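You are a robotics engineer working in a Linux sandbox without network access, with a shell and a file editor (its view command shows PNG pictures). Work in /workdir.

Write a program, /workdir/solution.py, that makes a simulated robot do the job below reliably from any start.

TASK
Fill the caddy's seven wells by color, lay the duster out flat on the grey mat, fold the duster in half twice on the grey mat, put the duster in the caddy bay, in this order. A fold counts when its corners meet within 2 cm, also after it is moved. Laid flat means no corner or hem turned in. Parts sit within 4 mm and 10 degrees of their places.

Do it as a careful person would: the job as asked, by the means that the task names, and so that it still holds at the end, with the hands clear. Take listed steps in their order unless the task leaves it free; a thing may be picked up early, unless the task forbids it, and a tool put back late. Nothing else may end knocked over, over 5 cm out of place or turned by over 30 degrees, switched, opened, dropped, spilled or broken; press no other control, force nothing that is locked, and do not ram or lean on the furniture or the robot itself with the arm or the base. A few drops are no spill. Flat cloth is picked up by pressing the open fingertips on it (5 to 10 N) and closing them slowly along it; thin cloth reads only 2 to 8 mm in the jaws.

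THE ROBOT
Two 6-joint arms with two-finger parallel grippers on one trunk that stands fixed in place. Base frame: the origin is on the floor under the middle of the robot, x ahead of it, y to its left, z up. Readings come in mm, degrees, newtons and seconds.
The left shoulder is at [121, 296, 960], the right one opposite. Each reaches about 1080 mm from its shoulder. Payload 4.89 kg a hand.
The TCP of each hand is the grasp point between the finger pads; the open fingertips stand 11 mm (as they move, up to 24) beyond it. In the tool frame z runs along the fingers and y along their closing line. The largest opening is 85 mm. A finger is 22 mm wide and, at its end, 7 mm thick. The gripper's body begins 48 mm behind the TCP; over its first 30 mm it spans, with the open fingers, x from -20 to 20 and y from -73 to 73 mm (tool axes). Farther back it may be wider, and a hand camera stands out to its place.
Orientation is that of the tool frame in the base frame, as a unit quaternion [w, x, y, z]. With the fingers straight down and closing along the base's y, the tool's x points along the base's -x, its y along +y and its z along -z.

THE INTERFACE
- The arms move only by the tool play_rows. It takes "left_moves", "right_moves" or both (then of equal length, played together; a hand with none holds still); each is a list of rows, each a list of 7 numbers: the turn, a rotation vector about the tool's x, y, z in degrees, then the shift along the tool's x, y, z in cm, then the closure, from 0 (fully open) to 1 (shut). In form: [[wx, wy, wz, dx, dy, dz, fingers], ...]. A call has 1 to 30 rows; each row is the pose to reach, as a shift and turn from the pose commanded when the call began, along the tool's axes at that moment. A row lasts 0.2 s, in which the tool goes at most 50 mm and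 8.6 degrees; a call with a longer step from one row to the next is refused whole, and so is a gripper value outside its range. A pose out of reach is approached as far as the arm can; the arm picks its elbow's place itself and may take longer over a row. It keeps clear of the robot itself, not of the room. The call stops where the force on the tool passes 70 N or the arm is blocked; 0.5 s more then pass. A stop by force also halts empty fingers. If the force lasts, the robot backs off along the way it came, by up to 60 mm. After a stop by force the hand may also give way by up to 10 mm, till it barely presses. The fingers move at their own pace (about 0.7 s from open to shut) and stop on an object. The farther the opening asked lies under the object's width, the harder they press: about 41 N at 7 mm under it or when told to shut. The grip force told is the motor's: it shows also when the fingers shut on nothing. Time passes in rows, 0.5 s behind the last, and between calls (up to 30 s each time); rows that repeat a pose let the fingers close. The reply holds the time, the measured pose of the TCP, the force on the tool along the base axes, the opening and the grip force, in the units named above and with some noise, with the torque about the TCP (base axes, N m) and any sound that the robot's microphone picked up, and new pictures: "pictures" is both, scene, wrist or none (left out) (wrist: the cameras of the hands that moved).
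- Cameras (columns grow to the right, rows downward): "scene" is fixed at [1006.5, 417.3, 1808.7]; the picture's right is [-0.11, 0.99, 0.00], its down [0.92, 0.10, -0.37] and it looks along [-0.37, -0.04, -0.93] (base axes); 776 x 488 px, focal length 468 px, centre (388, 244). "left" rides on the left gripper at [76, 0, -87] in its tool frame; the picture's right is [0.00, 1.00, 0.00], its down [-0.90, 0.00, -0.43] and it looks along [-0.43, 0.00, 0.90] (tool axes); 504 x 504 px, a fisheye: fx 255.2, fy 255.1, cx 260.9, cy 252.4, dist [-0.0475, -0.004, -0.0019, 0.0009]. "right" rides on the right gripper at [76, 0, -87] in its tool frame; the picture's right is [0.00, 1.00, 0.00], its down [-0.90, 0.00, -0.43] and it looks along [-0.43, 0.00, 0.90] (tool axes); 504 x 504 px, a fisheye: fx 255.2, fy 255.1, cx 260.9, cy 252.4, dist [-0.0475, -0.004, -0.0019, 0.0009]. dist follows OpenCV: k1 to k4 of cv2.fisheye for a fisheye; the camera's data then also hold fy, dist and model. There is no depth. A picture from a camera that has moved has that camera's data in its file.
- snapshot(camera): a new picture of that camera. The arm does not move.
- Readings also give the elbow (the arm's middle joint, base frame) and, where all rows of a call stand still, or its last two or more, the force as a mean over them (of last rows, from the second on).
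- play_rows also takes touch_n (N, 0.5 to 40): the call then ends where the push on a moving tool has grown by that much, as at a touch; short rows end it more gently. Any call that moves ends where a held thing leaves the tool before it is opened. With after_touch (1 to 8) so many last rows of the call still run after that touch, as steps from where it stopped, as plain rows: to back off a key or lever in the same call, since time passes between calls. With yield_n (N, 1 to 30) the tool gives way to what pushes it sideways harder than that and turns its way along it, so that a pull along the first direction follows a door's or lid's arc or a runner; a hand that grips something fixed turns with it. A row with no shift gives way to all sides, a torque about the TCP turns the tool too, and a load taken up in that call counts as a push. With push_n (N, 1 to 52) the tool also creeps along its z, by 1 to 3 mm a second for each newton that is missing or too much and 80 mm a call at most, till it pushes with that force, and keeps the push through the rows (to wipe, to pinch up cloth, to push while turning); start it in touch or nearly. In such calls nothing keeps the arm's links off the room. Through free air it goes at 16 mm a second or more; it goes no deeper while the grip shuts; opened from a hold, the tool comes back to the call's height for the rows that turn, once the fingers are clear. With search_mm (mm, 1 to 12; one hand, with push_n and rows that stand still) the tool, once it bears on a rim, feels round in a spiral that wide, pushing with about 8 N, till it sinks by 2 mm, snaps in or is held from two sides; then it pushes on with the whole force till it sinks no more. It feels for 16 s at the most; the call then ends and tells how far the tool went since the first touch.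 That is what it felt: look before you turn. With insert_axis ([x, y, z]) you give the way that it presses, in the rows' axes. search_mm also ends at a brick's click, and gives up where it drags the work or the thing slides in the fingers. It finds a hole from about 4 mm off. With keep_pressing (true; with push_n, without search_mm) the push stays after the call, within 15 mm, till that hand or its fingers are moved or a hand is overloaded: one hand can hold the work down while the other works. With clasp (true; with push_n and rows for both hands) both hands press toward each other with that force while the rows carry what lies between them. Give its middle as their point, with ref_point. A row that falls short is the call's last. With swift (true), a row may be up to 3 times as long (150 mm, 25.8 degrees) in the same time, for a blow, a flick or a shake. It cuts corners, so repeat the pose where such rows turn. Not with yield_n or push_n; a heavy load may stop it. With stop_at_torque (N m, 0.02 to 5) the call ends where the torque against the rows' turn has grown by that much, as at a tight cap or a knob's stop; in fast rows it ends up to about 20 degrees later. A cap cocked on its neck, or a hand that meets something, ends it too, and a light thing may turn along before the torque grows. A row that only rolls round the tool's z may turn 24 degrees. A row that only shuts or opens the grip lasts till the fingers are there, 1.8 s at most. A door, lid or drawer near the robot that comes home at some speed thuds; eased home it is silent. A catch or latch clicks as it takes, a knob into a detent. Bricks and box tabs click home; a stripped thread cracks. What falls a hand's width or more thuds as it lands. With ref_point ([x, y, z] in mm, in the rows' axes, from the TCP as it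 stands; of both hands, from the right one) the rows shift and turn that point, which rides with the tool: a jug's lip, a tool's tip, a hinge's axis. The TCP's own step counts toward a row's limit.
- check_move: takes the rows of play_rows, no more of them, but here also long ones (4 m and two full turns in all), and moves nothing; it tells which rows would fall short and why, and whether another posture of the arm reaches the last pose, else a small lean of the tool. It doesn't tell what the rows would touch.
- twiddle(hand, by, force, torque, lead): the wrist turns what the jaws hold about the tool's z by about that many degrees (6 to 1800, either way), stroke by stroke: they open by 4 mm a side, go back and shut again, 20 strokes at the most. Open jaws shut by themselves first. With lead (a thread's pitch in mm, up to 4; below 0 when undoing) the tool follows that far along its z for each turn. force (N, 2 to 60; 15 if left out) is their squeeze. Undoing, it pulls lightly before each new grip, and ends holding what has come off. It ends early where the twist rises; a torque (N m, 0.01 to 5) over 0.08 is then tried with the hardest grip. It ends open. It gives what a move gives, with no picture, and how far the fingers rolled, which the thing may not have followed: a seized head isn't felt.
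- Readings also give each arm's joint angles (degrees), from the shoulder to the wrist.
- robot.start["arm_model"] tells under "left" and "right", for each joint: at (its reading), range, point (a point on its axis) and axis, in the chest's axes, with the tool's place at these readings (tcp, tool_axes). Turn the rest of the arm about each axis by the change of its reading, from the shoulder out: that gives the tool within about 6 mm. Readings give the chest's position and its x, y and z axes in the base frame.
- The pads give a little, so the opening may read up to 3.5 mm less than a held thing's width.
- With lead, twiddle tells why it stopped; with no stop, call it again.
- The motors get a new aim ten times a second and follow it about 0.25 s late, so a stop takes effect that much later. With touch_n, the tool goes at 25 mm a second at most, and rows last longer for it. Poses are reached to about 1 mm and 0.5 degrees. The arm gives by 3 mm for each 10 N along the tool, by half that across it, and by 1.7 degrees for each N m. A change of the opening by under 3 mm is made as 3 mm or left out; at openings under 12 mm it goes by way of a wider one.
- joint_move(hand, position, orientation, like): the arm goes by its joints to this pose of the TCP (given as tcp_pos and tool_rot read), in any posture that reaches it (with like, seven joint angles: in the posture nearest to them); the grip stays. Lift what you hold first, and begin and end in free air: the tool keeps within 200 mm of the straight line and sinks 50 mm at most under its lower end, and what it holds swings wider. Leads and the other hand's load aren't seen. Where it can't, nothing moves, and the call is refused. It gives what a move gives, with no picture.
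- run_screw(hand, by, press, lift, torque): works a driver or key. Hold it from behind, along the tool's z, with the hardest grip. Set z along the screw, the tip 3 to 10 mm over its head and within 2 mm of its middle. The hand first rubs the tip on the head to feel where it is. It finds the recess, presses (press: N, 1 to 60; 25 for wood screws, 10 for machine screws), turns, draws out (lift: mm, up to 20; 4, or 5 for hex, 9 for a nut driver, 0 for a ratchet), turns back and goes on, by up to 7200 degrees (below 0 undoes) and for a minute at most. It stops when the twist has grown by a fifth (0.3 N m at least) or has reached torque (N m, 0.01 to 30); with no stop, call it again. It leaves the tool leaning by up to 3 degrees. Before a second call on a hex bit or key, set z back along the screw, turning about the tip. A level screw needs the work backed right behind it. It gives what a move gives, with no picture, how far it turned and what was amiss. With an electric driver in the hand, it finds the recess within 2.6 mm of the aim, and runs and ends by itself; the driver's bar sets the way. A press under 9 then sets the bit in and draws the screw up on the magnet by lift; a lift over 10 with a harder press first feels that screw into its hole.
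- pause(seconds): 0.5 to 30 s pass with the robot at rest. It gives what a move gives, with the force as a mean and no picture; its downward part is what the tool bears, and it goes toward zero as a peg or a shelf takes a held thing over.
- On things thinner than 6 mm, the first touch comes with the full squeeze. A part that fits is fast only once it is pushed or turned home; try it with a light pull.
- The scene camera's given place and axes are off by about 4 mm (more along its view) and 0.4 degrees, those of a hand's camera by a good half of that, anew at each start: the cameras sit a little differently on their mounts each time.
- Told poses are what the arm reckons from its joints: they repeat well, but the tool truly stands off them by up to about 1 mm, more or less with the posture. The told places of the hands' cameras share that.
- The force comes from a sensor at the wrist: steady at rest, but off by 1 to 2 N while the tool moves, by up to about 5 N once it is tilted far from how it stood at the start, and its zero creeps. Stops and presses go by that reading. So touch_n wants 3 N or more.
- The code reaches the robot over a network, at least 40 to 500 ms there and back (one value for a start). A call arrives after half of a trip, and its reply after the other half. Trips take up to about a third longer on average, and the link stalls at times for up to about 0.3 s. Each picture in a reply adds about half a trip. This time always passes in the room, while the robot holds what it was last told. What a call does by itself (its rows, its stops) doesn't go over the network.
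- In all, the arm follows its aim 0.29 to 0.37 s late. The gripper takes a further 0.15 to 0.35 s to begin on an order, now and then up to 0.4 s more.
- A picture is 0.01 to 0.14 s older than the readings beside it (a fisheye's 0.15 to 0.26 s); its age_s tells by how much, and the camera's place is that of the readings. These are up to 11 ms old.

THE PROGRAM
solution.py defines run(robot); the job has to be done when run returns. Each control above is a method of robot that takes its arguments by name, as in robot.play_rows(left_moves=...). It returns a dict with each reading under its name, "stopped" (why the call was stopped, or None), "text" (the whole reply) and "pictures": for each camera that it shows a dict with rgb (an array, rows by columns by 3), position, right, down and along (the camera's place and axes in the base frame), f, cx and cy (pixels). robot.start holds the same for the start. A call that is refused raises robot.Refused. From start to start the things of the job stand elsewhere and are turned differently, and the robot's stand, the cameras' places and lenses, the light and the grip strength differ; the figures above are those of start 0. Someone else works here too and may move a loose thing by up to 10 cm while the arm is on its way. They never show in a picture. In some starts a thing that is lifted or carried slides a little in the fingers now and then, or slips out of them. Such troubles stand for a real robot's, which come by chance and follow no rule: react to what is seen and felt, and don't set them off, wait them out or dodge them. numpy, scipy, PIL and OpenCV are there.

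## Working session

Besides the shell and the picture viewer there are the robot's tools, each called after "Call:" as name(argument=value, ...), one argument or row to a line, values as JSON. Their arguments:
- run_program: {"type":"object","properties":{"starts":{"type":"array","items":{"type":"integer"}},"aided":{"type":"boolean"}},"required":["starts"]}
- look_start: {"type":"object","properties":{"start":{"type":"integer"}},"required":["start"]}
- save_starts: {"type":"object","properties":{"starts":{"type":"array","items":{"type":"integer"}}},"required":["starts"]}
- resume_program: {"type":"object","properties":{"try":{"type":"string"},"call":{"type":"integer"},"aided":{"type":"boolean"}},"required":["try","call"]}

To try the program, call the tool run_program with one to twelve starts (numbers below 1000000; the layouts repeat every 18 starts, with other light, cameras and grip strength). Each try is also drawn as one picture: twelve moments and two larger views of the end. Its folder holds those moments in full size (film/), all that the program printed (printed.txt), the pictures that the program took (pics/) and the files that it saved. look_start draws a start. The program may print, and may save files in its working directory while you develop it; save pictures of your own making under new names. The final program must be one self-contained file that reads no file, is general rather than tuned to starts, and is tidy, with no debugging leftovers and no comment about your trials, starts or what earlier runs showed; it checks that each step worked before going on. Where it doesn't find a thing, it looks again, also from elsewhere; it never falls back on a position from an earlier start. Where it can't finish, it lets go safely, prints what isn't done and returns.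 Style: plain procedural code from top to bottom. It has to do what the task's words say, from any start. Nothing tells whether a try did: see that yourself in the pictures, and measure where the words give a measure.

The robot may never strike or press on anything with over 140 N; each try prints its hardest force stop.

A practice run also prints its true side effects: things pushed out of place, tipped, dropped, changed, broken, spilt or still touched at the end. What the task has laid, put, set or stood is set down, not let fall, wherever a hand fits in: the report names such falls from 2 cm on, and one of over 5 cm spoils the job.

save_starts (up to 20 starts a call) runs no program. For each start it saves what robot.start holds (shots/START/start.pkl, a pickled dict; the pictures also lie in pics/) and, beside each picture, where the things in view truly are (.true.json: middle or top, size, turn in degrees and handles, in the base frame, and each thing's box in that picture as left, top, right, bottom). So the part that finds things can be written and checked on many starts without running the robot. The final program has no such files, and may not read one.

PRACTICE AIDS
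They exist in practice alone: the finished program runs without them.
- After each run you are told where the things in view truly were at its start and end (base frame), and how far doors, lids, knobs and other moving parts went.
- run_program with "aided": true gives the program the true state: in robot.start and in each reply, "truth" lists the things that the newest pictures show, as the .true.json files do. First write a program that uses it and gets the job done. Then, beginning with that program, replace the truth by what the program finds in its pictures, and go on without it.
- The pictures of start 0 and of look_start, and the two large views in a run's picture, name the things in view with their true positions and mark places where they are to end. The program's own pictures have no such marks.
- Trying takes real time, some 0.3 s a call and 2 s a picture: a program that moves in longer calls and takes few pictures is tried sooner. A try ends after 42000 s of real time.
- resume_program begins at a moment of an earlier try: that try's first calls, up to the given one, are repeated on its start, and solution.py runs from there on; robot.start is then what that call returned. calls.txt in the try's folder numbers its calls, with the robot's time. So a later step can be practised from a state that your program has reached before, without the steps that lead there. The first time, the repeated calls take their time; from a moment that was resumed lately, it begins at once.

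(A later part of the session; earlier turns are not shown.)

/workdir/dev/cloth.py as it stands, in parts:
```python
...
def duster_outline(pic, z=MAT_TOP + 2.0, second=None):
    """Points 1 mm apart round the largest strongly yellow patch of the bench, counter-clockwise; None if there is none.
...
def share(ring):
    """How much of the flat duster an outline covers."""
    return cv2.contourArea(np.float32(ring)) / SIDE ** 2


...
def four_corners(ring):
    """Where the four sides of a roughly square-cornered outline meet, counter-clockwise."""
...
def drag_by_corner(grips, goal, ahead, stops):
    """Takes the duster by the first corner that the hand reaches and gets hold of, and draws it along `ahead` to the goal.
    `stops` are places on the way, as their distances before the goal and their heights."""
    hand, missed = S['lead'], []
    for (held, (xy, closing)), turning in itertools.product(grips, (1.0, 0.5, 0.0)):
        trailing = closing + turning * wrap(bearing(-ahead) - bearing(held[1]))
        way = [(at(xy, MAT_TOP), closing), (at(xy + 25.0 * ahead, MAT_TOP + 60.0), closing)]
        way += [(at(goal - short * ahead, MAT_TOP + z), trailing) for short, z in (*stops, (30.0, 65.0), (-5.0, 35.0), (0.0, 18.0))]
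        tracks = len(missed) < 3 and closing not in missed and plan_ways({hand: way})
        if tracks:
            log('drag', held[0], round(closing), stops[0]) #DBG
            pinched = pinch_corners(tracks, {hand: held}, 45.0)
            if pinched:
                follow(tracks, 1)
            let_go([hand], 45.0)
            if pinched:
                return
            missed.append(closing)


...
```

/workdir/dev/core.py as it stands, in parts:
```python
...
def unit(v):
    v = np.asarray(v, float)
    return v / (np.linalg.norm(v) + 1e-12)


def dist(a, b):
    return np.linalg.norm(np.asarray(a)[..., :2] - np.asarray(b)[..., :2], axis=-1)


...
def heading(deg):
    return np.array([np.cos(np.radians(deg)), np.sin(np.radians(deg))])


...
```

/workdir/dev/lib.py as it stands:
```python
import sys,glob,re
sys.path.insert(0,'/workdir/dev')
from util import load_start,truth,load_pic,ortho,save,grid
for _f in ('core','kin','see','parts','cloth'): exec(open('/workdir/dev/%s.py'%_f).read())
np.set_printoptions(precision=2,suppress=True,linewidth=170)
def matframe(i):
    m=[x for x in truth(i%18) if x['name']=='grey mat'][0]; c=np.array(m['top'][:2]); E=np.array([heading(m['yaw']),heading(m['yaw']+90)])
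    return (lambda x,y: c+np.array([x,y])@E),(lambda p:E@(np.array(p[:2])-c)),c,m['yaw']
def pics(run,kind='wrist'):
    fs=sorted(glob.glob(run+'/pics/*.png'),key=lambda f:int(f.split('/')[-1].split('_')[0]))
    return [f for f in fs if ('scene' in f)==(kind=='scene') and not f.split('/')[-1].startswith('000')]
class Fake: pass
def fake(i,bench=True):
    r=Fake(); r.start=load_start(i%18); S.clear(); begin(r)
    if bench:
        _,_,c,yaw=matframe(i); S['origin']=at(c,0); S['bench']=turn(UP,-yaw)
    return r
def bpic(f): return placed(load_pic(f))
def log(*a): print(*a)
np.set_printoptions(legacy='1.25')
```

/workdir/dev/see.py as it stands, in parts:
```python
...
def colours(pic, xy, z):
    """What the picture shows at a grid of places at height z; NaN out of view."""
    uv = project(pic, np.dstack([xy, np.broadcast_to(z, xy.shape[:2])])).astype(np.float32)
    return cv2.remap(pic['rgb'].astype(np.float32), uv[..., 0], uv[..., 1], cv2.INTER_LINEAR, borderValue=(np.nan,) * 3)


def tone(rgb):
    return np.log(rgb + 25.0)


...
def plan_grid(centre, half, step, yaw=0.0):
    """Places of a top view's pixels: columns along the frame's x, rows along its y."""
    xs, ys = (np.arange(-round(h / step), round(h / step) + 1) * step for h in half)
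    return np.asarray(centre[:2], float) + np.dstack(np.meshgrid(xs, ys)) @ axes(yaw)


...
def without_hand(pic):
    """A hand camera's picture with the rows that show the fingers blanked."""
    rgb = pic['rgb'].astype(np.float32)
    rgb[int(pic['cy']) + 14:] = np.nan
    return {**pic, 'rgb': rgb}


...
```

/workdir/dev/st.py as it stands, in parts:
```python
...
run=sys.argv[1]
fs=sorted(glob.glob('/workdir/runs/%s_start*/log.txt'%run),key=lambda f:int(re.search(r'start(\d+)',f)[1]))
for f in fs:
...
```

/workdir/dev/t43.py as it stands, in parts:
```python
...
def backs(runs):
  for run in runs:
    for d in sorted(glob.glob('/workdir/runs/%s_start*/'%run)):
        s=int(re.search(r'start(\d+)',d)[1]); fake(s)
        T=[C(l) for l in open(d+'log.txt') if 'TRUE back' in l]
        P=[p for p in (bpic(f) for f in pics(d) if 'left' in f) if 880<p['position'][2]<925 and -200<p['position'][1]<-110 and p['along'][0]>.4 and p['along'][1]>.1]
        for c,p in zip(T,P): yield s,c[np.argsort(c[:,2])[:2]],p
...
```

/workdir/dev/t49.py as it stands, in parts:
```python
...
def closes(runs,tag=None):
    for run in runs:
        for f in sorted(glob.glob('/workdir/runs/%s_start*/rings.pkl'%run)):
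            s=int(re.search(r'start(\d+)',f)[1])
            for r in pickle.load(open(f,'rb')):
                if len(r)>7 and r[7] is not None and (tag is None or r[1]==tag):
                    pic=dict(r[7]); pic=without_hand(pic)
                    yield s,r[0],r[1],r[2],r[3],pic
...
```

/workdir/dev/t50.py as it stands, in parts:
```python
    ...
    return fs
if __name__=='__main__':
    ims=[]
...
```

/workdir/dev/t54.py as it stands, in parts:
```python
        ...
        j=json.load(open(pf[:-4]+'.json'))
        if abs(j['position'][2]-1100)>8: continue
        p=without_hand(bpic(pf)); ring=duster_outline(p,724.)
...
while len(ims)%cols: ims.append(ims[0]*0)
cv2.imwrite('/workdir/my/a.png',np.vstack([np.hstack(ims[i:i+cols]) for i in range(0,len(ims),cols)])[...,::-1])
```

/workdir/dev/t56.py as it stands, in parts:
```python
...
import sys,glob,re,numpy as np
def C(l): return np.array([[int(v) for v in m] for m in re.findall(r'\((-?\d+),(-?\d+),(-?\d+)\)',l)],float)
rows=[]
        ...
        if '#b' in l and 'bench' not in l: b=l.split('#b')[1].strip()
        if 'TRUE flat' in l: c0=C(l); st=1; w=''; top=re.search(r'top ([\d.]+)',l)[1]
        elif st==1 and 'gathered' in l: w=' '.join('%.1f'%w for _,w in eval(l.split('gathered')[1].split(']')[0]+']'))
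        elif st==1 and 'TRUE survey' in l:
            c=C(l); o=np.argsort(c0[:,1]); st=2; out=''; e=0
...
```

```bash
cd /workdir/dev; cat > t57.py <<'E'
# doubled state: crops of the two loose corners from the close view
import sys,json
from lib import *
def C(l): return np.array([[int(v) for v in m] for m in re.findall(r'\((-?\d+),(-?\d+),(-?\d+)\)',l)],float)
def doubled(runs):
  for run in runs:
    for f in sorted(glob.glob('/workdir/runs/%s_start*/log.txt'%run)):
      s=int(re.search(r'start(\d+)',f)[1]); d=f[:-8]; fake(s); st=0; states=[]
      for l in open(f):
        if 'TRUE flat' in l: c0=C(l); st=1
        elif st==1 and 'TRUE survey' in l: states.append(C(l)); st=0
      done=set()
      for pf in pics(d):
        j=json.load(open(pf[:-4]+'.json'))
        if abs(j['position'][2]-1100)>8 or not states: continue
        p=without_hand(bpic(pf)); ring=duster_outline(p,725.)
        if ring is None or not 0.4<share(ring)<0.6: continue
        quad=four_corners(ring)
        for n,c in enumerate(states):
            if n not in done and np.sort(dist(quad[:,None],c).min(1))[1]<14:
                done.add(n); yield run,s,p,ring,quad,c; break
if __name__=='__main__':
    ims=[]
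    for run,s,p,ring,quad,c in doubled(sys.argv[1:]):
        for toward in (135,-135):
            k=np.argmax(quad@heading(toward)); pair=c[np.argsort(dist(c,quad[k]))[:2]]; e=dist(*pair)
            g=plan_grid(quad[k]-25*heading(toward),(37,37),0.5)[::-1]
            im=np.nan_to_num(colours(p,g,725.)).astype(np.uint8)[:148,:148].copy()
            cv2.putText(im,'%s/%d e%d'%(run[1:],s,e),(2,12),0,0.42,(255,0,0),1); ims.append((e,im))
    ims=[im for e,im in sorted(ims,key=lambda x:-x[0])][:60]; cols=10
    while len(ims)%cols: ims.append(ims[0]*0)
    cv2.imwrite('/workdir/my/a.png',np.vstack([np.hstack(ims[i:i+cols]) for i in range(0,len(ims),cols)])[...,::-1]); print(len(ims))
E
time python3 t57.py 153 154 155 156 157; for r in 150 151 152 153 154 155 156 157; do W=5000 python3 st.py $r 2>/dev/null; done | grep -oE '[0-9]+\([0-9]+\)( #i[0-9]+| SHORT)+ [0-9]+(\([0-9]+\))?( #b[0-9]+)?' | sort -t'(' -k2 -n | tr '\n' ';'
```

```text
60
93(9) #i9 94(6);96(9) #i9 97(5);100(10) #i10 100(5);94(10) #i10 94(10);95(10) #i10 #i9 97(11);95(10) #i10 95(6);95(10) #i10 96(6);97(10) #i10 98(5);98(10) #i10 99(3) #b5;98(10) #i10 99(9) #b16;99(10) #i10 99(12);93(11) #i11 94(9);94(11) #i10 96(11);99(11) #i11 99(3) #b3;93(12) #i12 92(9);95(12) #i12 96(15);95(12) #i9 #i12 16;100(13) #i13 100(12);94(13) #i9 #i13 #i10 97(8);95(13) #i13 #i13 97(15);98(13) #i13 99(10);94(14) #i14 96(6);96(15) #i15 42;97(15) #i15 98(11);99(16) #i16 SHORT 99(6) #b7;99(18) #i18 99(8) #b4;98(19) #i19 98(20);97(20) #i20 98(5);96(21) #i21 96(10) #b13;
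real	0m40.833s
user	0m37.683s
sys	0m3.971s
```

View /workdir/my/a.png

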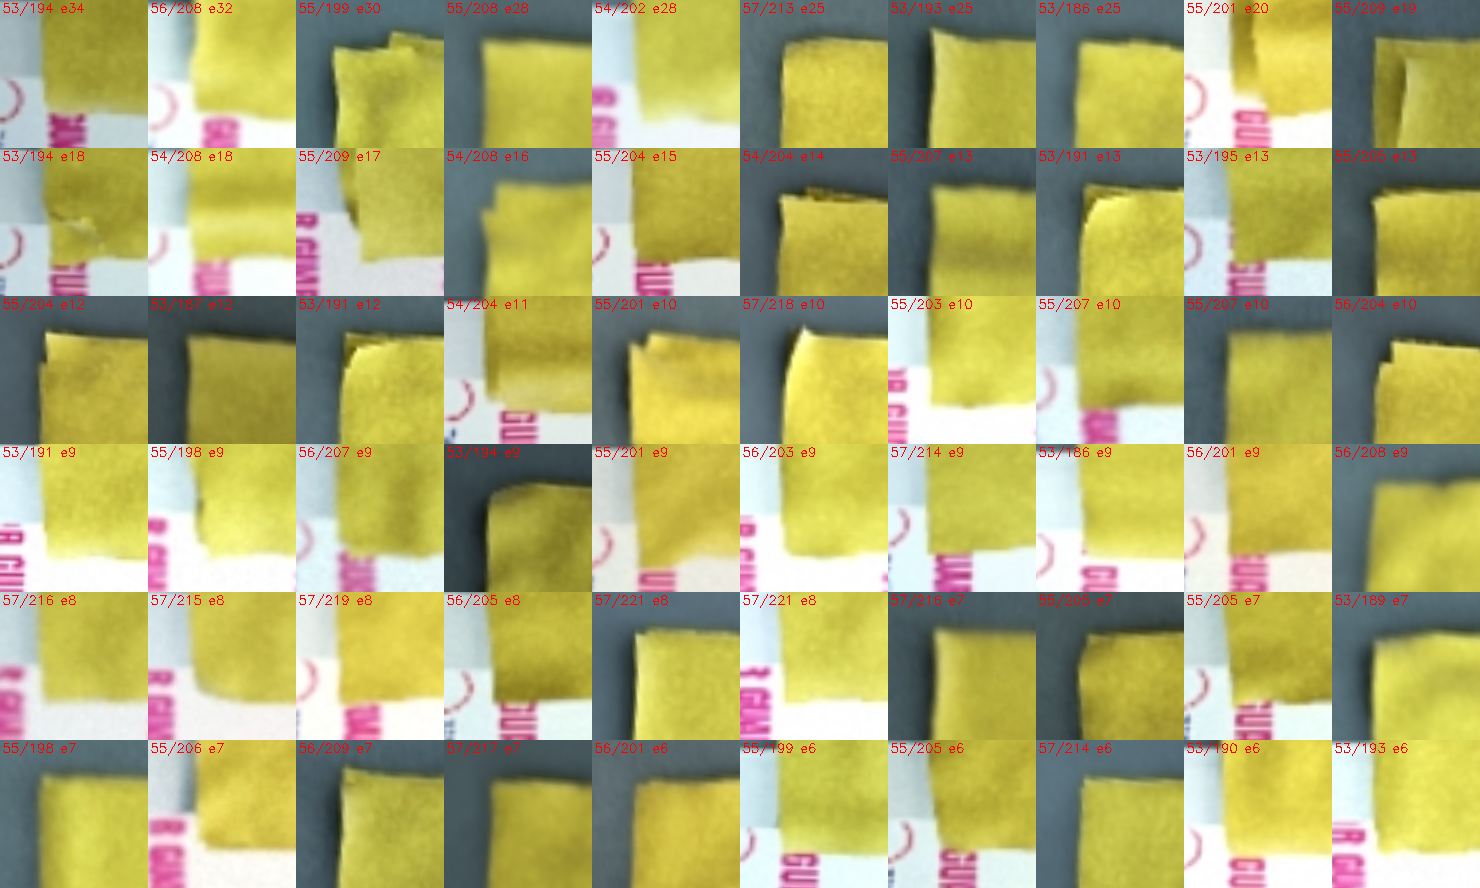

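```bash
cd /workdir/dev; W=1500 python3 st.py 156 | grep ^208 | cut -c1-500; W=1500 python3 st.py 154 | grep ^202| cut -c1-400;  W=1500 python3 st.py 155 | grep ^208| cut -c1-500; cat > t58.py <<'E'
# 'back' state: left camera's view of the trailing corner
import sys,json
from lib import *
def C(l): return np.array([[int(v) for v in m] for m in re.findall(r'\((-?\d+),(-?\d+),(-?\d+)\)',l)],float)
def backs(runs):
  for run in runs:
    for f in sorted(glob.glob('/workdir/runs/%s_start*/log.txt'%run)):
      s=int(re.search(r'start(\d+)',f)[1]); d=f[:-8]; fake(s)
      L=open(f).read().split('\n'); st=[(C(l),np.array(eval(L[i-1].split('trailing')[1]))) for i,l in enumerate(L) if 'TRUE back' in l]
      P=pics(d); n=0
      for a,b in zip(P,P[1:]):
        if 'left' in a and 'right' in b and int(b.split('/')[-1].split('_')[0])-int(a.split('/')[-1].split('_')[0])==1 and n<len(st):
            p=bpic(a)
            if abs(p['along'][2])<0.6: yield run,s,p,st[n][0],st[n][1],a; n+=1
if __name__=='__main__':
    ims=[]
    for run,s,p,c,tc,a in backs(sys.argv[1:]):
        low=c[np.argsort(c[:,2])]; e=dist(low[0],low[1]); e2=dist(low[2],low[3])
        im=p['rgb'].astype(np.uint8).copy(); im=np.ascontiguousarray(np.rot90(im,1))[30:480,30:480].copy()
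        cv2.putText(im,'%s/%d e%d held %d'%(run[1:],s,e,e2),(2,22),0,0.7,(255,0,0),2); ims.append((max(e,e2),im))
    ims=[im for e,im in sorted(ims,key=lambda x:-x[0])]; print(len(ims)); ims=ims[:10]+ims[-2:]; cols=4
    cv2.imwrite('/workdir/my/a.png',np.vstack([np.hstack(ims[i:i+cols]) for i in range(0,len(ims),cols)])[...,::-1])
E
python3 t58.py 153 154 155 156 157
```

```text
208 H # bench [ 0.2 -0.4] 0.12 34 d 49 L6.7 95(9) #b4 F 49/p34 # over [17. 27.] # faces [1.6, 3.2] 2.8 # short 0.0 31 L4.8 62 L4.1 74 L4.2 SHORT TROUBLE
202 D # bench [-1.2 0.2] 0.08 37 d 73 L4.9 SHORT 74 L4.9 76 L5.8 98(6) F 94(8) L4.8 93(7) L4.6 93(12) #i12 92(9) L4.0 SHORT 91(10) L5.8 90(10) L4.3 89(11) L6.5 89(9) L5.8 99(6) F 49/p29 # over [14. 25.] SHORT # faces [2.1, 3.1] 2.8 # short 6.0 26/a31 P26/a31 # fold seen -0.5 24.5 s7.7>2.8 25/a35 P25/a35 # fold seen -2.5 21.0 s3.1>2.8 # bay [158. 153. 152. 156.] [-81.86 -78.09] [81.59 84.11] B26/a1
208 H # bench [-0.5 -0.1] 0.12 34 d 46 L6.3 67 L4.9 88 L2.4 98(9) F 50/p28 # over [11. 23.] # faces [2.1, 8.5] 2.8 50/p26 # over [11. 25.] # faces [2.1, 2.3] 2.8 # short 0.0 27/a20 # apart [5.5, 2.5] P27/a20 # fold seen -1.5 24.5 s3.9>3.7 # bay [147. 155. 165. 156.] [-74.65 -84.15] [83.35 81.65] B27/a42 # apart [4.5, 13.0] #DONE 27/a42 # lift True 34 L5.2 32 d 40 # rope 290 d 36 # rope 333 d 37 # rope 318 # stretch 48 L5.1 79 L5.0 TROUBLE
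0Traceback (most recent call last):
  File "/workdir/dev/t58.py", line 22, in <module>
    cv2.imwrite('/workdir/my/a.png',np.vstack([np.hstack(ims[i:i+cols]) for i in range(0,len(ims),cols)])[...,::-1])
                                    ~~~~~~~~~^^^^^^^^^^^^^^^^^^^^^^^^^^^^^^^^^^^^^^^^^^^^^^^^^^^^^^^^^^^^
    return _nx.concatenate(arrs, 0, dtype=dtype, casting=casting)
           ~~~~~~~~~~~~~~~^^^^^^^^^^^^^^^^^^^^^^^^^^^^^^^^^^^^^^^
ValueError: need at least one array to concatenate
```

View /workdir/my/a.png

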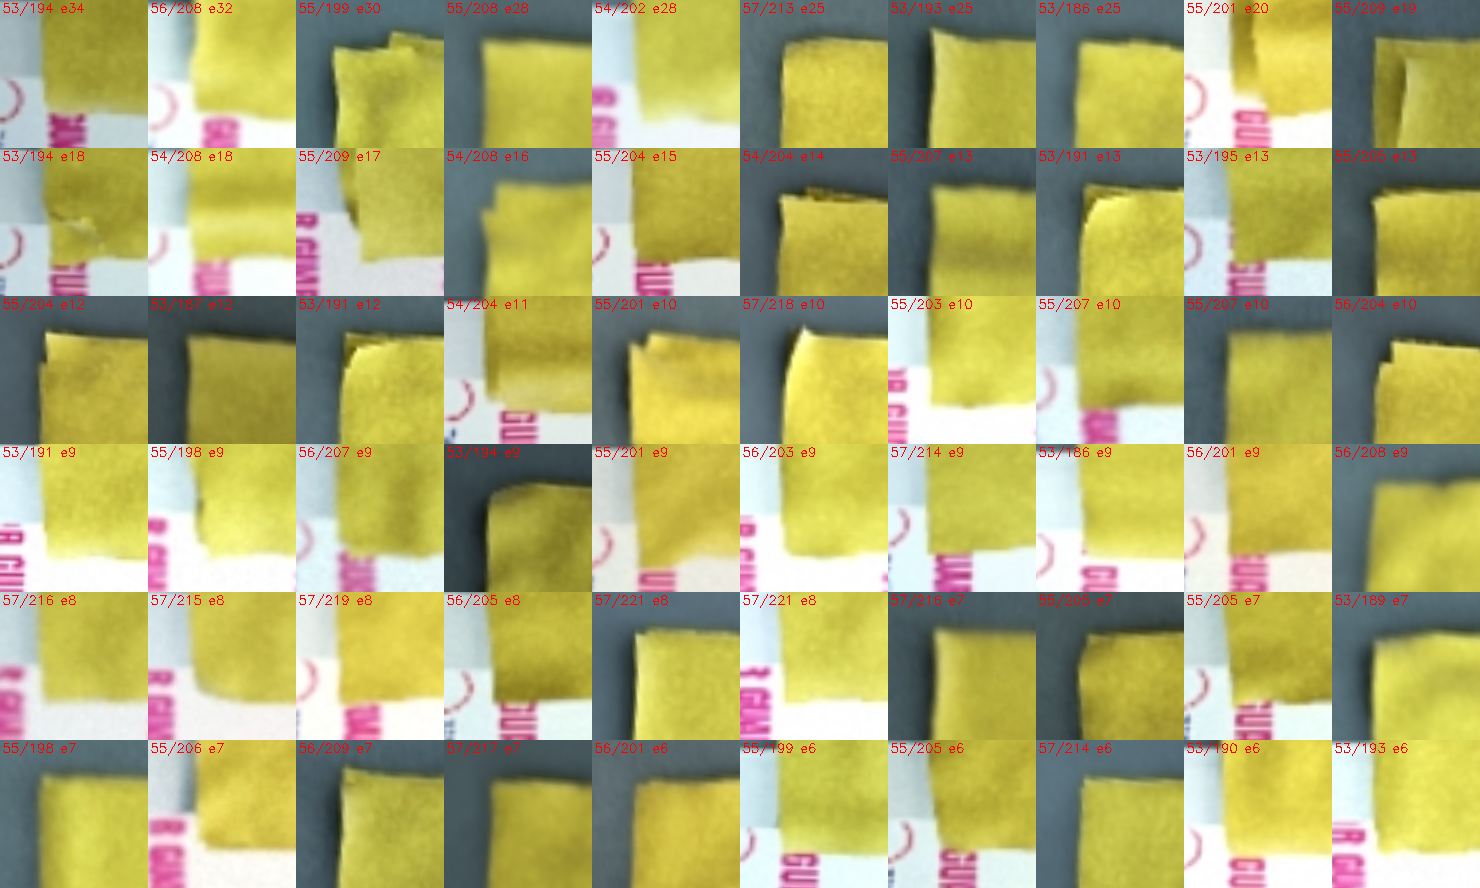

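```bash
cd /workdir/dev; sed -i "s/if abs(p\['along'\]\[2\])<0.6: yield/if True: yield/" t58.py; python3 t58.py 153 154 155 156 157; for r in 152 153 154 155 156 157; do W=9000 python3 st.py $r 2>/dev/null; done | grep -oE '/p[0-9]+ # over \[[^]]*\]( SHORT)*( # faces \[[^]]*\])?' | sed 's/ SHORT//g; s/# //g' | sort -t'p' -k2 -n | tr '\n' ';'
```

```text
46
/p6 over [20. 17.] faces [1.9, 2.4];/p6 over [21. 22.] faces [2.0, 2.0];/p6 over [22. 21.] faces [2.9, 2.5];/p7 over [17. 19.] faces [2.5, 2.5];/p7 over [17. 21.] faces [2.0, 2.0];/p7 over [18. 23.] faces [1.9, 1.9];/p7 over [19. 16.] faces [2.0, 2.0];/p7 over [20. 19.] faces [2.5, 2.5];/p8 over [19. 19.] faces [2.1, 2.1];/p9 over [16. 22.] faces [2.5, 2.5];/p9 over [20. 20.] faces [2.1, 2.1];/p9 over [21. 24.] faces [2.4, 2.4];/p9 over [23. 20.] faces [2.8, 3.2];/p10 over [19. 14.] faces [2.3, 2.1];/p10 over [20. 22.] faces [2.4, 2.4];/p10 over [24. 18.] faces [2.2, 1.9];/p10 over [24. 21.] faces [2.1, 2.1];/p11 over [15. 23.] faces [1.9, 1.9];/p11 over [22. 17.] faces [2.5, 2.5];/p11 over [22. 19.] faces [2.4, 2.0];/p11 over [23. 16.] faces [2.4, 2.4];/p11 over [23. 22.] faces [2.3, 2.3];/p12 over [18. 16.] faces [2.0, 2.4];/p12 over [21. 21.] faces [2.3, 2.1];/p12 over [22. 22.] faces [2.4, 2.4];/p12 over [25. 23.] faces [1.9, 2.9];/p13 over [16. 19.];/p13 over [17. 19.];/p13 over [17. 19.] faces [2.3, 2.0];/p13 over [17. 20.];/p13 over [18. 20.];/p13 over [18. 20.];/p13 over [18. 20.];/p13 over [18. 20.];/p13 over [18. 20.];/p13 over [19. 19.];/p13 over [19. 21.];/p13 over [23. 21.] faces [2.4, 2.4];/p14 over [19. 21.];/p14 over [20. 18.] faces [2.1, 2.1];/p14 over [20. 21.];/p14 over [20. 21.];/p14 over [20. 25.];/p14 over [21. 22.];/p14 over [21. 28.] faces [2.4, 2.4];/p14 over [23. 21.] faces [2.1, 2.3];/p15 over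 [16. 28.] faces [1.9, 2.6];/p15 over [22. 20.] faces [1.9, 1.9];/p15 over [23. 19.] faces [2.0, 2.0];/p15 over [23. 20.] faces [2.4, 8.3];/p16 over [16. 24.] faces [2.0, 2.0];/p16 over [19. 23.] faces [2.1, 2.1];/p16 over [19. 23.] faces [2.3, 2.9];/p16 over [21. 17.] faces [2.4, 2.1];/p16 over [22. 29.];/p16 over [22. 29.];/p16 over [22. 29.] faces [2.2, 2.2];/p17 over [20. 20.] faces [2.4, 2.1];/p17 over [23. 22.] faces [2.1, 2.1];/p18 over [22. 16.] faces [2.9, 2.5];/p19 over [18. 20.] faces [2.3, 2.3];/p19 over [25. 20.] faces [1.9, 2.9];/p21 over [16. 15.] faces [2.8, 2.1];/p21 over [27. 21.] faces [2.5, 3.7];/p24 over [26. 17.] faces [2.4, 1.9];/p25 over [15. 19.];/p25 over [16. 17.];/p25 over [16. 18.];/p25 over [16. 18.];/p25 over [16. 19.];/p25 over [17. 24.] faces [2.0, 2.3];/p25 over [21. 23.] faces [2.1, 2.4];/p25 over [25. 24.] faces [1.9, 8.5];/p26 over [11. 25.] faces [2.1, 2.3];/p27 over [18. 21.] faces [2.9, 2.9];/p28 over [11. 23.] faces [2.1, 8.5];/p29 over [14. 25.] faces [2.1, 3.1];/p30 over [14. 19.] faces [2.0, 2.0];/p31 over [17. 20.] faces [2.0, 2.9];/p32 over [25. 21.] faces [2.0, 2.4];/p34 over [17. 27.] faces [1.6, 3.2];/p36 over [24. 20.] faces [2.3, 2.3];
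```

View /workdir/my/a.png

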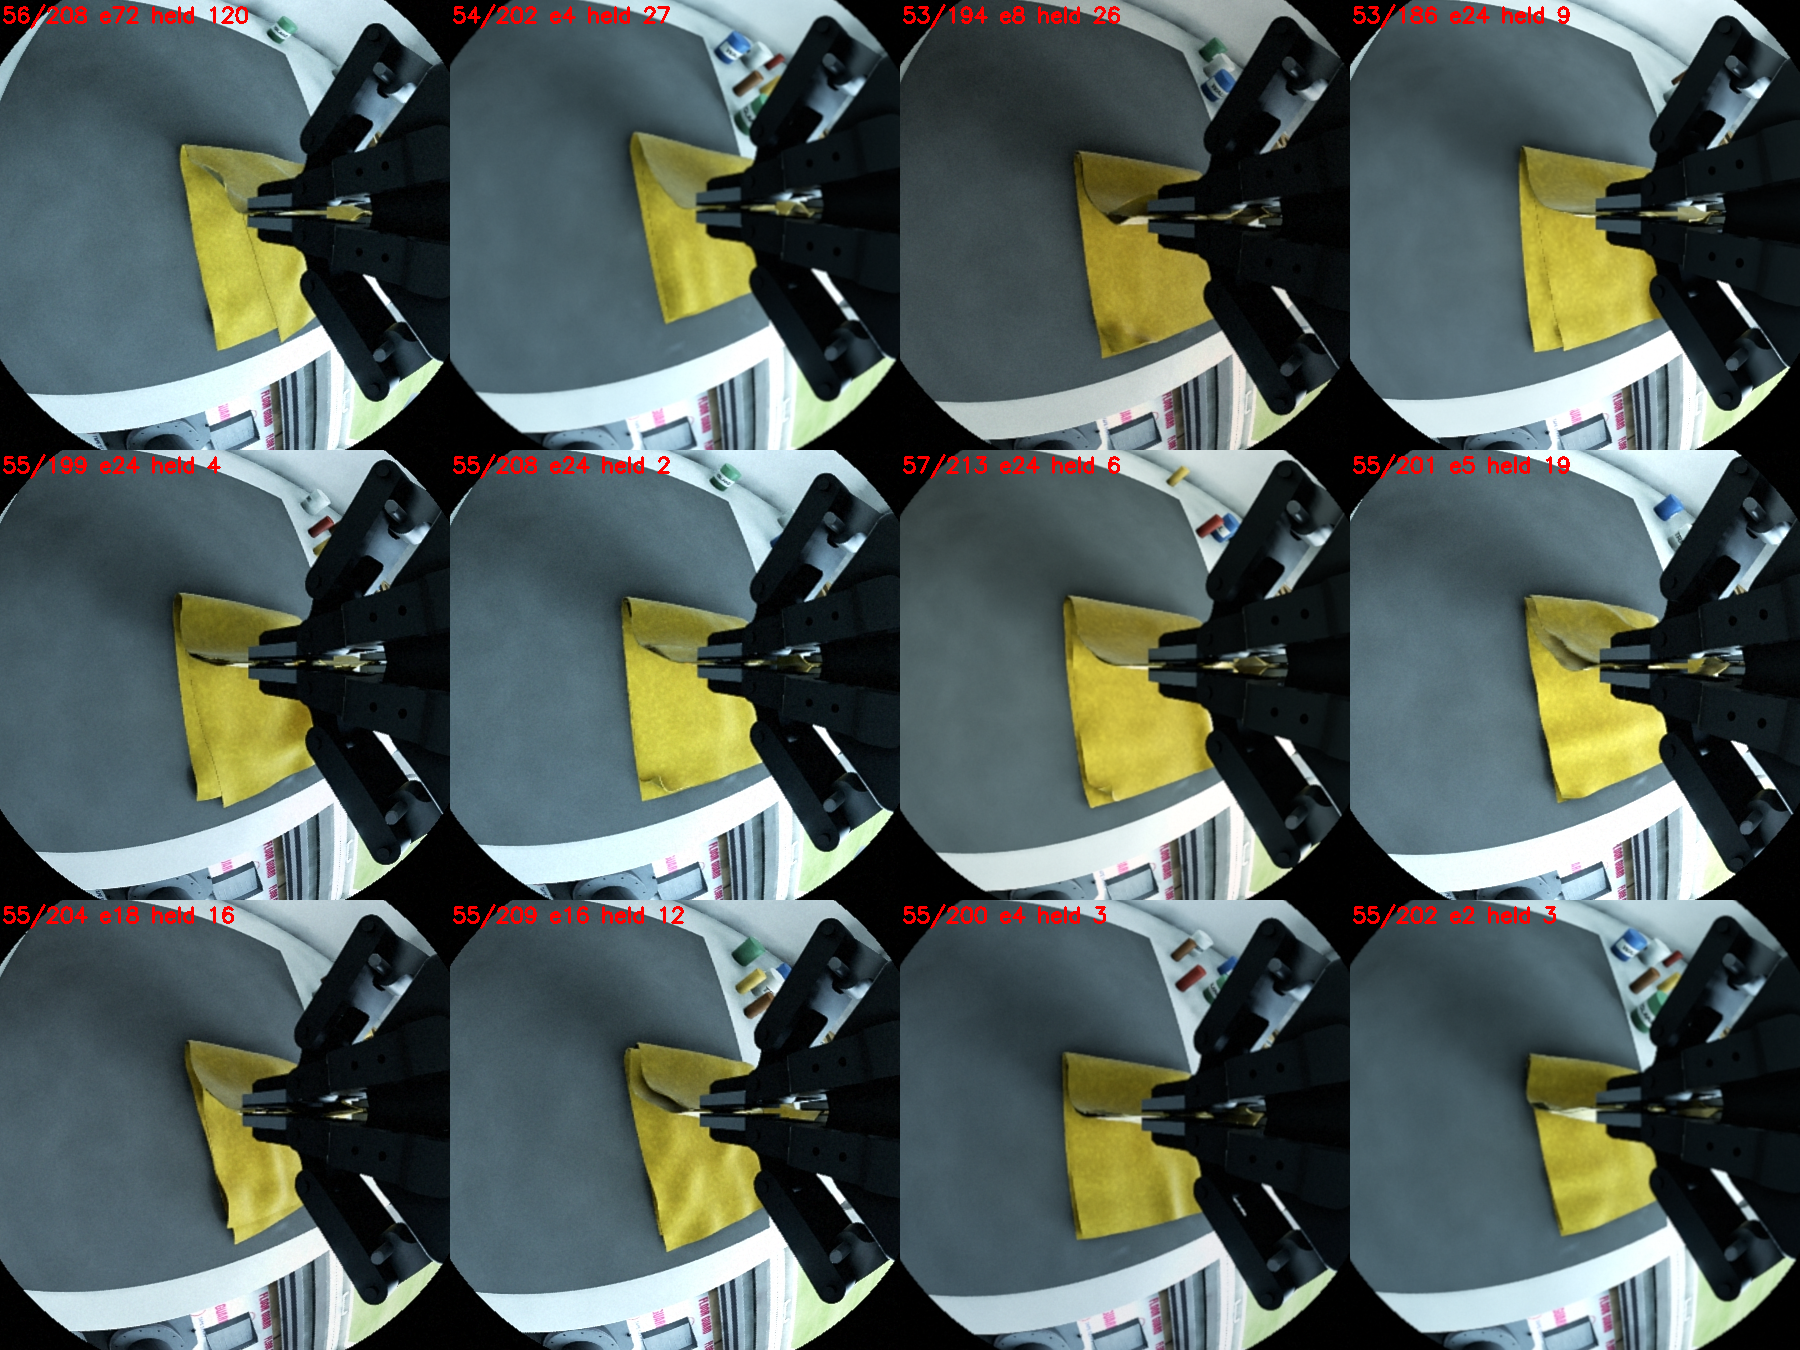

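```bash
cd /workdir/dev; grep -n "def tone" -A3 see.py; grep -n "def colours" -A12 see.py; cat > t59.py <<'E'
import sys,pickle,os
from lib import *
from t58 import backs
from t49 import closes
def cases(runs):
    out=[]
    for run,s,p,c,tc,a in backs(runs):
        low=c[np.argsort(c[:,2])][:2]
        out.append(('b',run,s,p,tc[0],np.array([[0,1.],[1,0]]),725.,low))
    for run in runs:
      for s,t,tag,ring,C,pic in closes([run]):
        if C is None: continue
        quad=four_corners(ring); k=np.argmax(quad@heading(int(tag[5:])))
        out.append(('B' if tag=='close135' else 'm',run,s,pic,quad[k],np.array([unit(quad[k-3]-quad[k]),unit(quad[k-1]-quad[k])]),731. if tag=='close135' else 727.,C))
    return out
if __name__=='__main__':
    D=[]
    for kind,run,s,p,corner,hems,z,C in cases(sys.argv[1:]):
        u,v=np.meshgrid(np.arange(-15,130,.5),np.arange(-15,130,.5),indexing='ij')
        D.append((kind,run,s,colours(p,corner+u[...,None]*hems[0]+v[...,None]*hems[1],z).astype(np.float32),np.linalg.norm(C[:,None]-C,axis=2).max(),(C[:,:2]-corner)@np.linalg.inv(hems)))
    pickle.dump(D,open('corners.pkl','wb')); print(len(D))
E
time python3 t59.py 152 153 154 155 156 157
cat > t60.py <<'E'
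import sys,pickle
from lib import *
D=[d for d in pickle.load(open('corners.pkl','rb')) if d[0] in sys.argv[1]]
ims=[]
for kind,run,s,im,e,C in sorted(D,key=lambda d:-d[4]):
    g=tone(im[:140,:140,:2].mean(2)); g=np.nan_to_num(g-np.nanmedian(g[50:,50:]))
    o=cv2.cvtColor(np.uint8(np.clip(128+400*g,0,255)),cv2.COLOR_GRAY2RGB)
    cv2.putText(o,'%s%s/%d e%d'%(kind,run[1:],s,e),(2,12),0,0.42,(255,0,0),1); ims.append(o)
cols=12
while len(ims)%cols: ims.append(ims[0]*0)
cv2.imwrite('/workdir/my/a.png',np.vstack([np.hstack(ims[i:i+cols]) for i in range(0,len(ims),cols)])[...,::-1])
E
python3 t60.py b
```

```text
23:def tone(rgb):
24-    return np.log(rgb + 25.0)
25-
26-
17:def colours(pic, xy, z):
18-    """What the picture shows at a grid of places at height z; NaN out of view."""
19-    uv = project(pic, np.dstack([xy, np.broadcast_to(z, xy.shape[:2])])).astype(np.float32)
20-    return cv2.remap(pic['rgb'].astype(np.float32), uv[..., 0], uv[..., 1], cv2.INTER_LINEAR, borderValue=(np.nan,) * 3)
21-
22-
23-def tone(rgb):
24-    return np.log(rgb + 25.0)
25-
26-
27-def fit_ring(pic, centre, z, radius, slack=3.0):
28-    """Centre, radius and edge share of the round edge nearest to a guess."""
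29-    centre = np.array(centre[:2], float)
137
real	0m2.385s
user	0m1.896s
sys	0m0.636s
```

View /workdir/my/a.png

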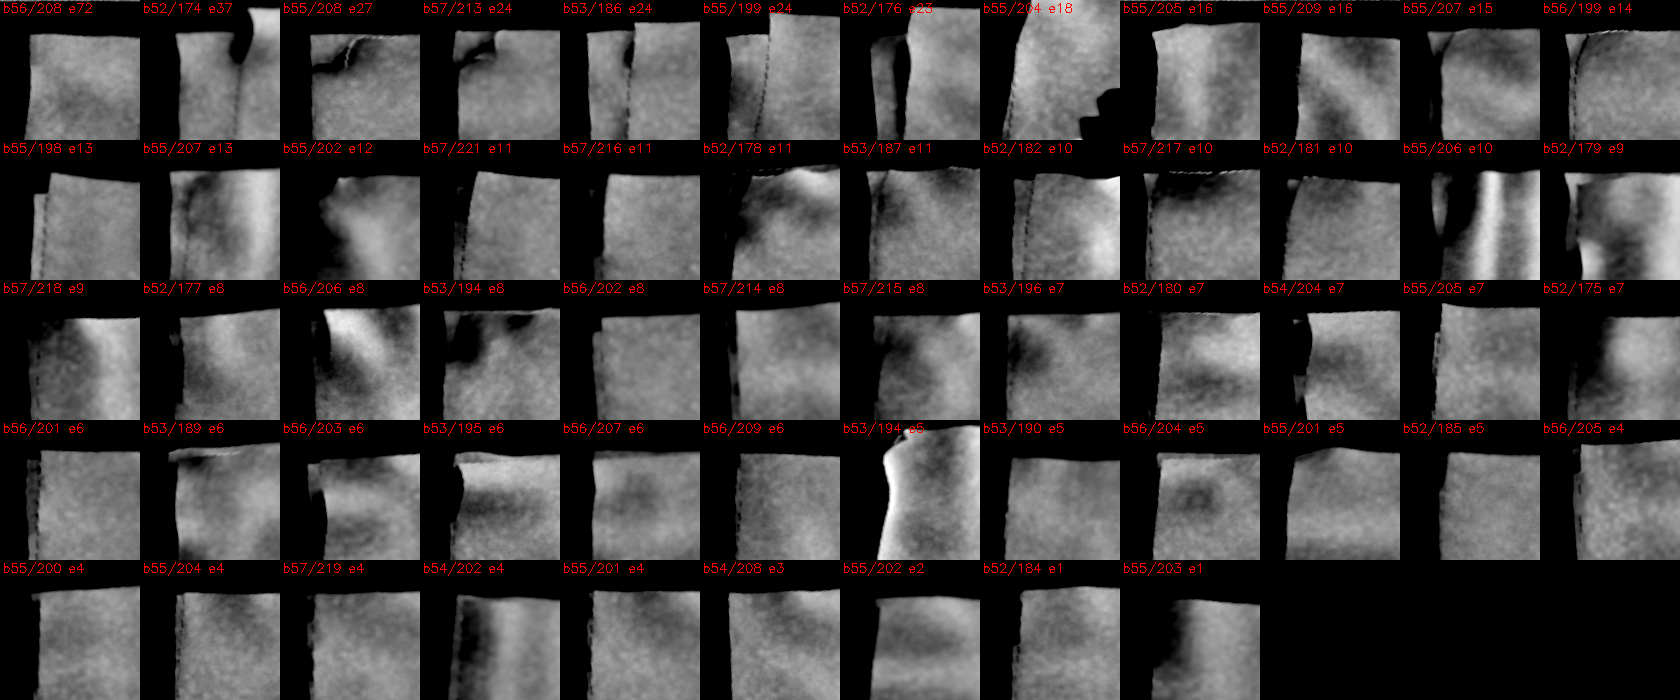

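```bash
cd /workdir/dev; python3 t60.py mB; cat > t61.py <<'E'
import sys,pickle
from lib import *
D=pickle.load(open('corners.pkl','rb'))
def sharp(im,lo,hi,sg):
    g=tone(im[...,:2].mean(2))
    a,b,c=(ndimage.gaussian_filter(g,sg,order=o) for o in((2,0),(0,2),(1,1)))
    h=abs(a+b)/2+np.hypot((a-b)/2,c)
    r=h[int(30+2*lo):int(30+2*hi),int(30+2*lo):int(30+2*hi)]
    return np.nanpercentile(r,99.5)*1000
for kind in 'bmB':
    print(kind,' '.join('%d:%.1f/%.1f'%(d[4],sharp(d[3],11,40,2.),sharp(d[3],14,45,2.)) for d in sorted(D,key=lambda d:-d[4]) if d[0]==kind))
E
python3 t61.py
```

```text
b 72:4.1/4.1 37:16.4/10.7 27:25.3/15.4 24:16.9/5.6 24:22.8/19.1 24:11.8/11.6 23:50.4/47.3 18:5.1/48.9 16:4.9/4.7 16:5.1/5.0 15:4.0/4.0 14:5.3/4.9 13:4.6/3.4 13:5.4/4.7 12:4.3/3.4 11:22.4/4.3 11:4.1/3.5 11:5.3/5.2 11:4.4/4.4 10:7.4/6.5 10:5.7/5.7 10:4.5/4.5 10:10.2/6.9 9:4.6/4.7 9:6.7/6.1 8:4.6/4.5 8:18.9/5.5 8:6.6/6.5 8:4.0/3.3 8:4.5/4.4 8:4.7/5.5 7:4.2/4.1 7:5.7/6.1 7:42.9/5.1 7:5.3/5.2 7:5.2/5.5 6:4.6/4.3 6:3.9/3.8 6:4.8/5.3 6:6.1/6.0 6:3.6/3.4 6:5.4/5.2 5:35.2/5.1 5:3.6/4.0 5:5.2/5.2 5:3.7/3.9 5:4.6/4.1 4:6.0/6.0 4:4.3/4.8 4:4.6/4.8 4:4.6/4.5 4:3.8/4.0 4:4.4/4.3 3:5.8/5.3 2:3.5/3.9 1:5.1/5.1 1:4.0/3.9
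m 55:24.1/25.2 48:22.7/22.2 32:4.1/4.4 32:19.8/12.7 30:5.1/4.1 29:4.8/4.8 27:55.8/38.6 27:56.5/39.4 27:61.1/32.0 23:8.6/8.2 22:4.1/4.0 21:40.0/23.0 21:10.0/5.1 21:4.0/4.0 21:4.1/4.0 20:5.2/3.2 20:3.3/3.7 20:4.1/4.2 20:4.5/4.4 20:21.9/9.6 18:4.2/4.3 18:3.3/3.5 18:4.0/3.9 18:3.6/3.7 18:3.8/4.0 17:3.9/4.3 17:4.8/4.7 17:6.7/3.7 16:3.4/3.4 16:3.7/3.6 16:3.4/3.5 15:3.9/3.9 15:4.5/4.4 15:4.6/4.5 15:4.3/4.3 14:3.8/3.8 14:3.8/3.7 14:4.3/4.1 13:5.0/5.4 13:4.8/4.8 13:3.6/3.6 12:4.7/5.8 12:3.7/3.7 12:4.4/3.8 12:3.1/3.3 12:4.7/4.7 12:3.6/4.1 11:4.1/4.1 10:4.5/4.6 10:12.2/5.4 10:4.2/4.1 9:4.7/4.7 9:5.7/5.8 8:5.3/5.4 7:4.3/4.5 7:4.4/4.4
B 44:54.4/52.3 42:54.3/43.7 37:64.0/62.1 31:62.1/61.7 30:20.2/16.0 29:19.5/19.5 28:8.3/7.9 24:54.0/53.0 23:7.4/6.9 22:31.1/26.9 19:23.1/13.5 19:69.4/56.4 18:5.9/5.7 17:6.0/4.7 16:5.7/5.0 15:6.5/6.3 15:41.2/21.3 12:5.4/5.6 12:25.6/5.9 10:5.5/5.7 10:4.6/4.7 9:5.9/5.7 9:5.3/6.2 8:5.7/6.0
```

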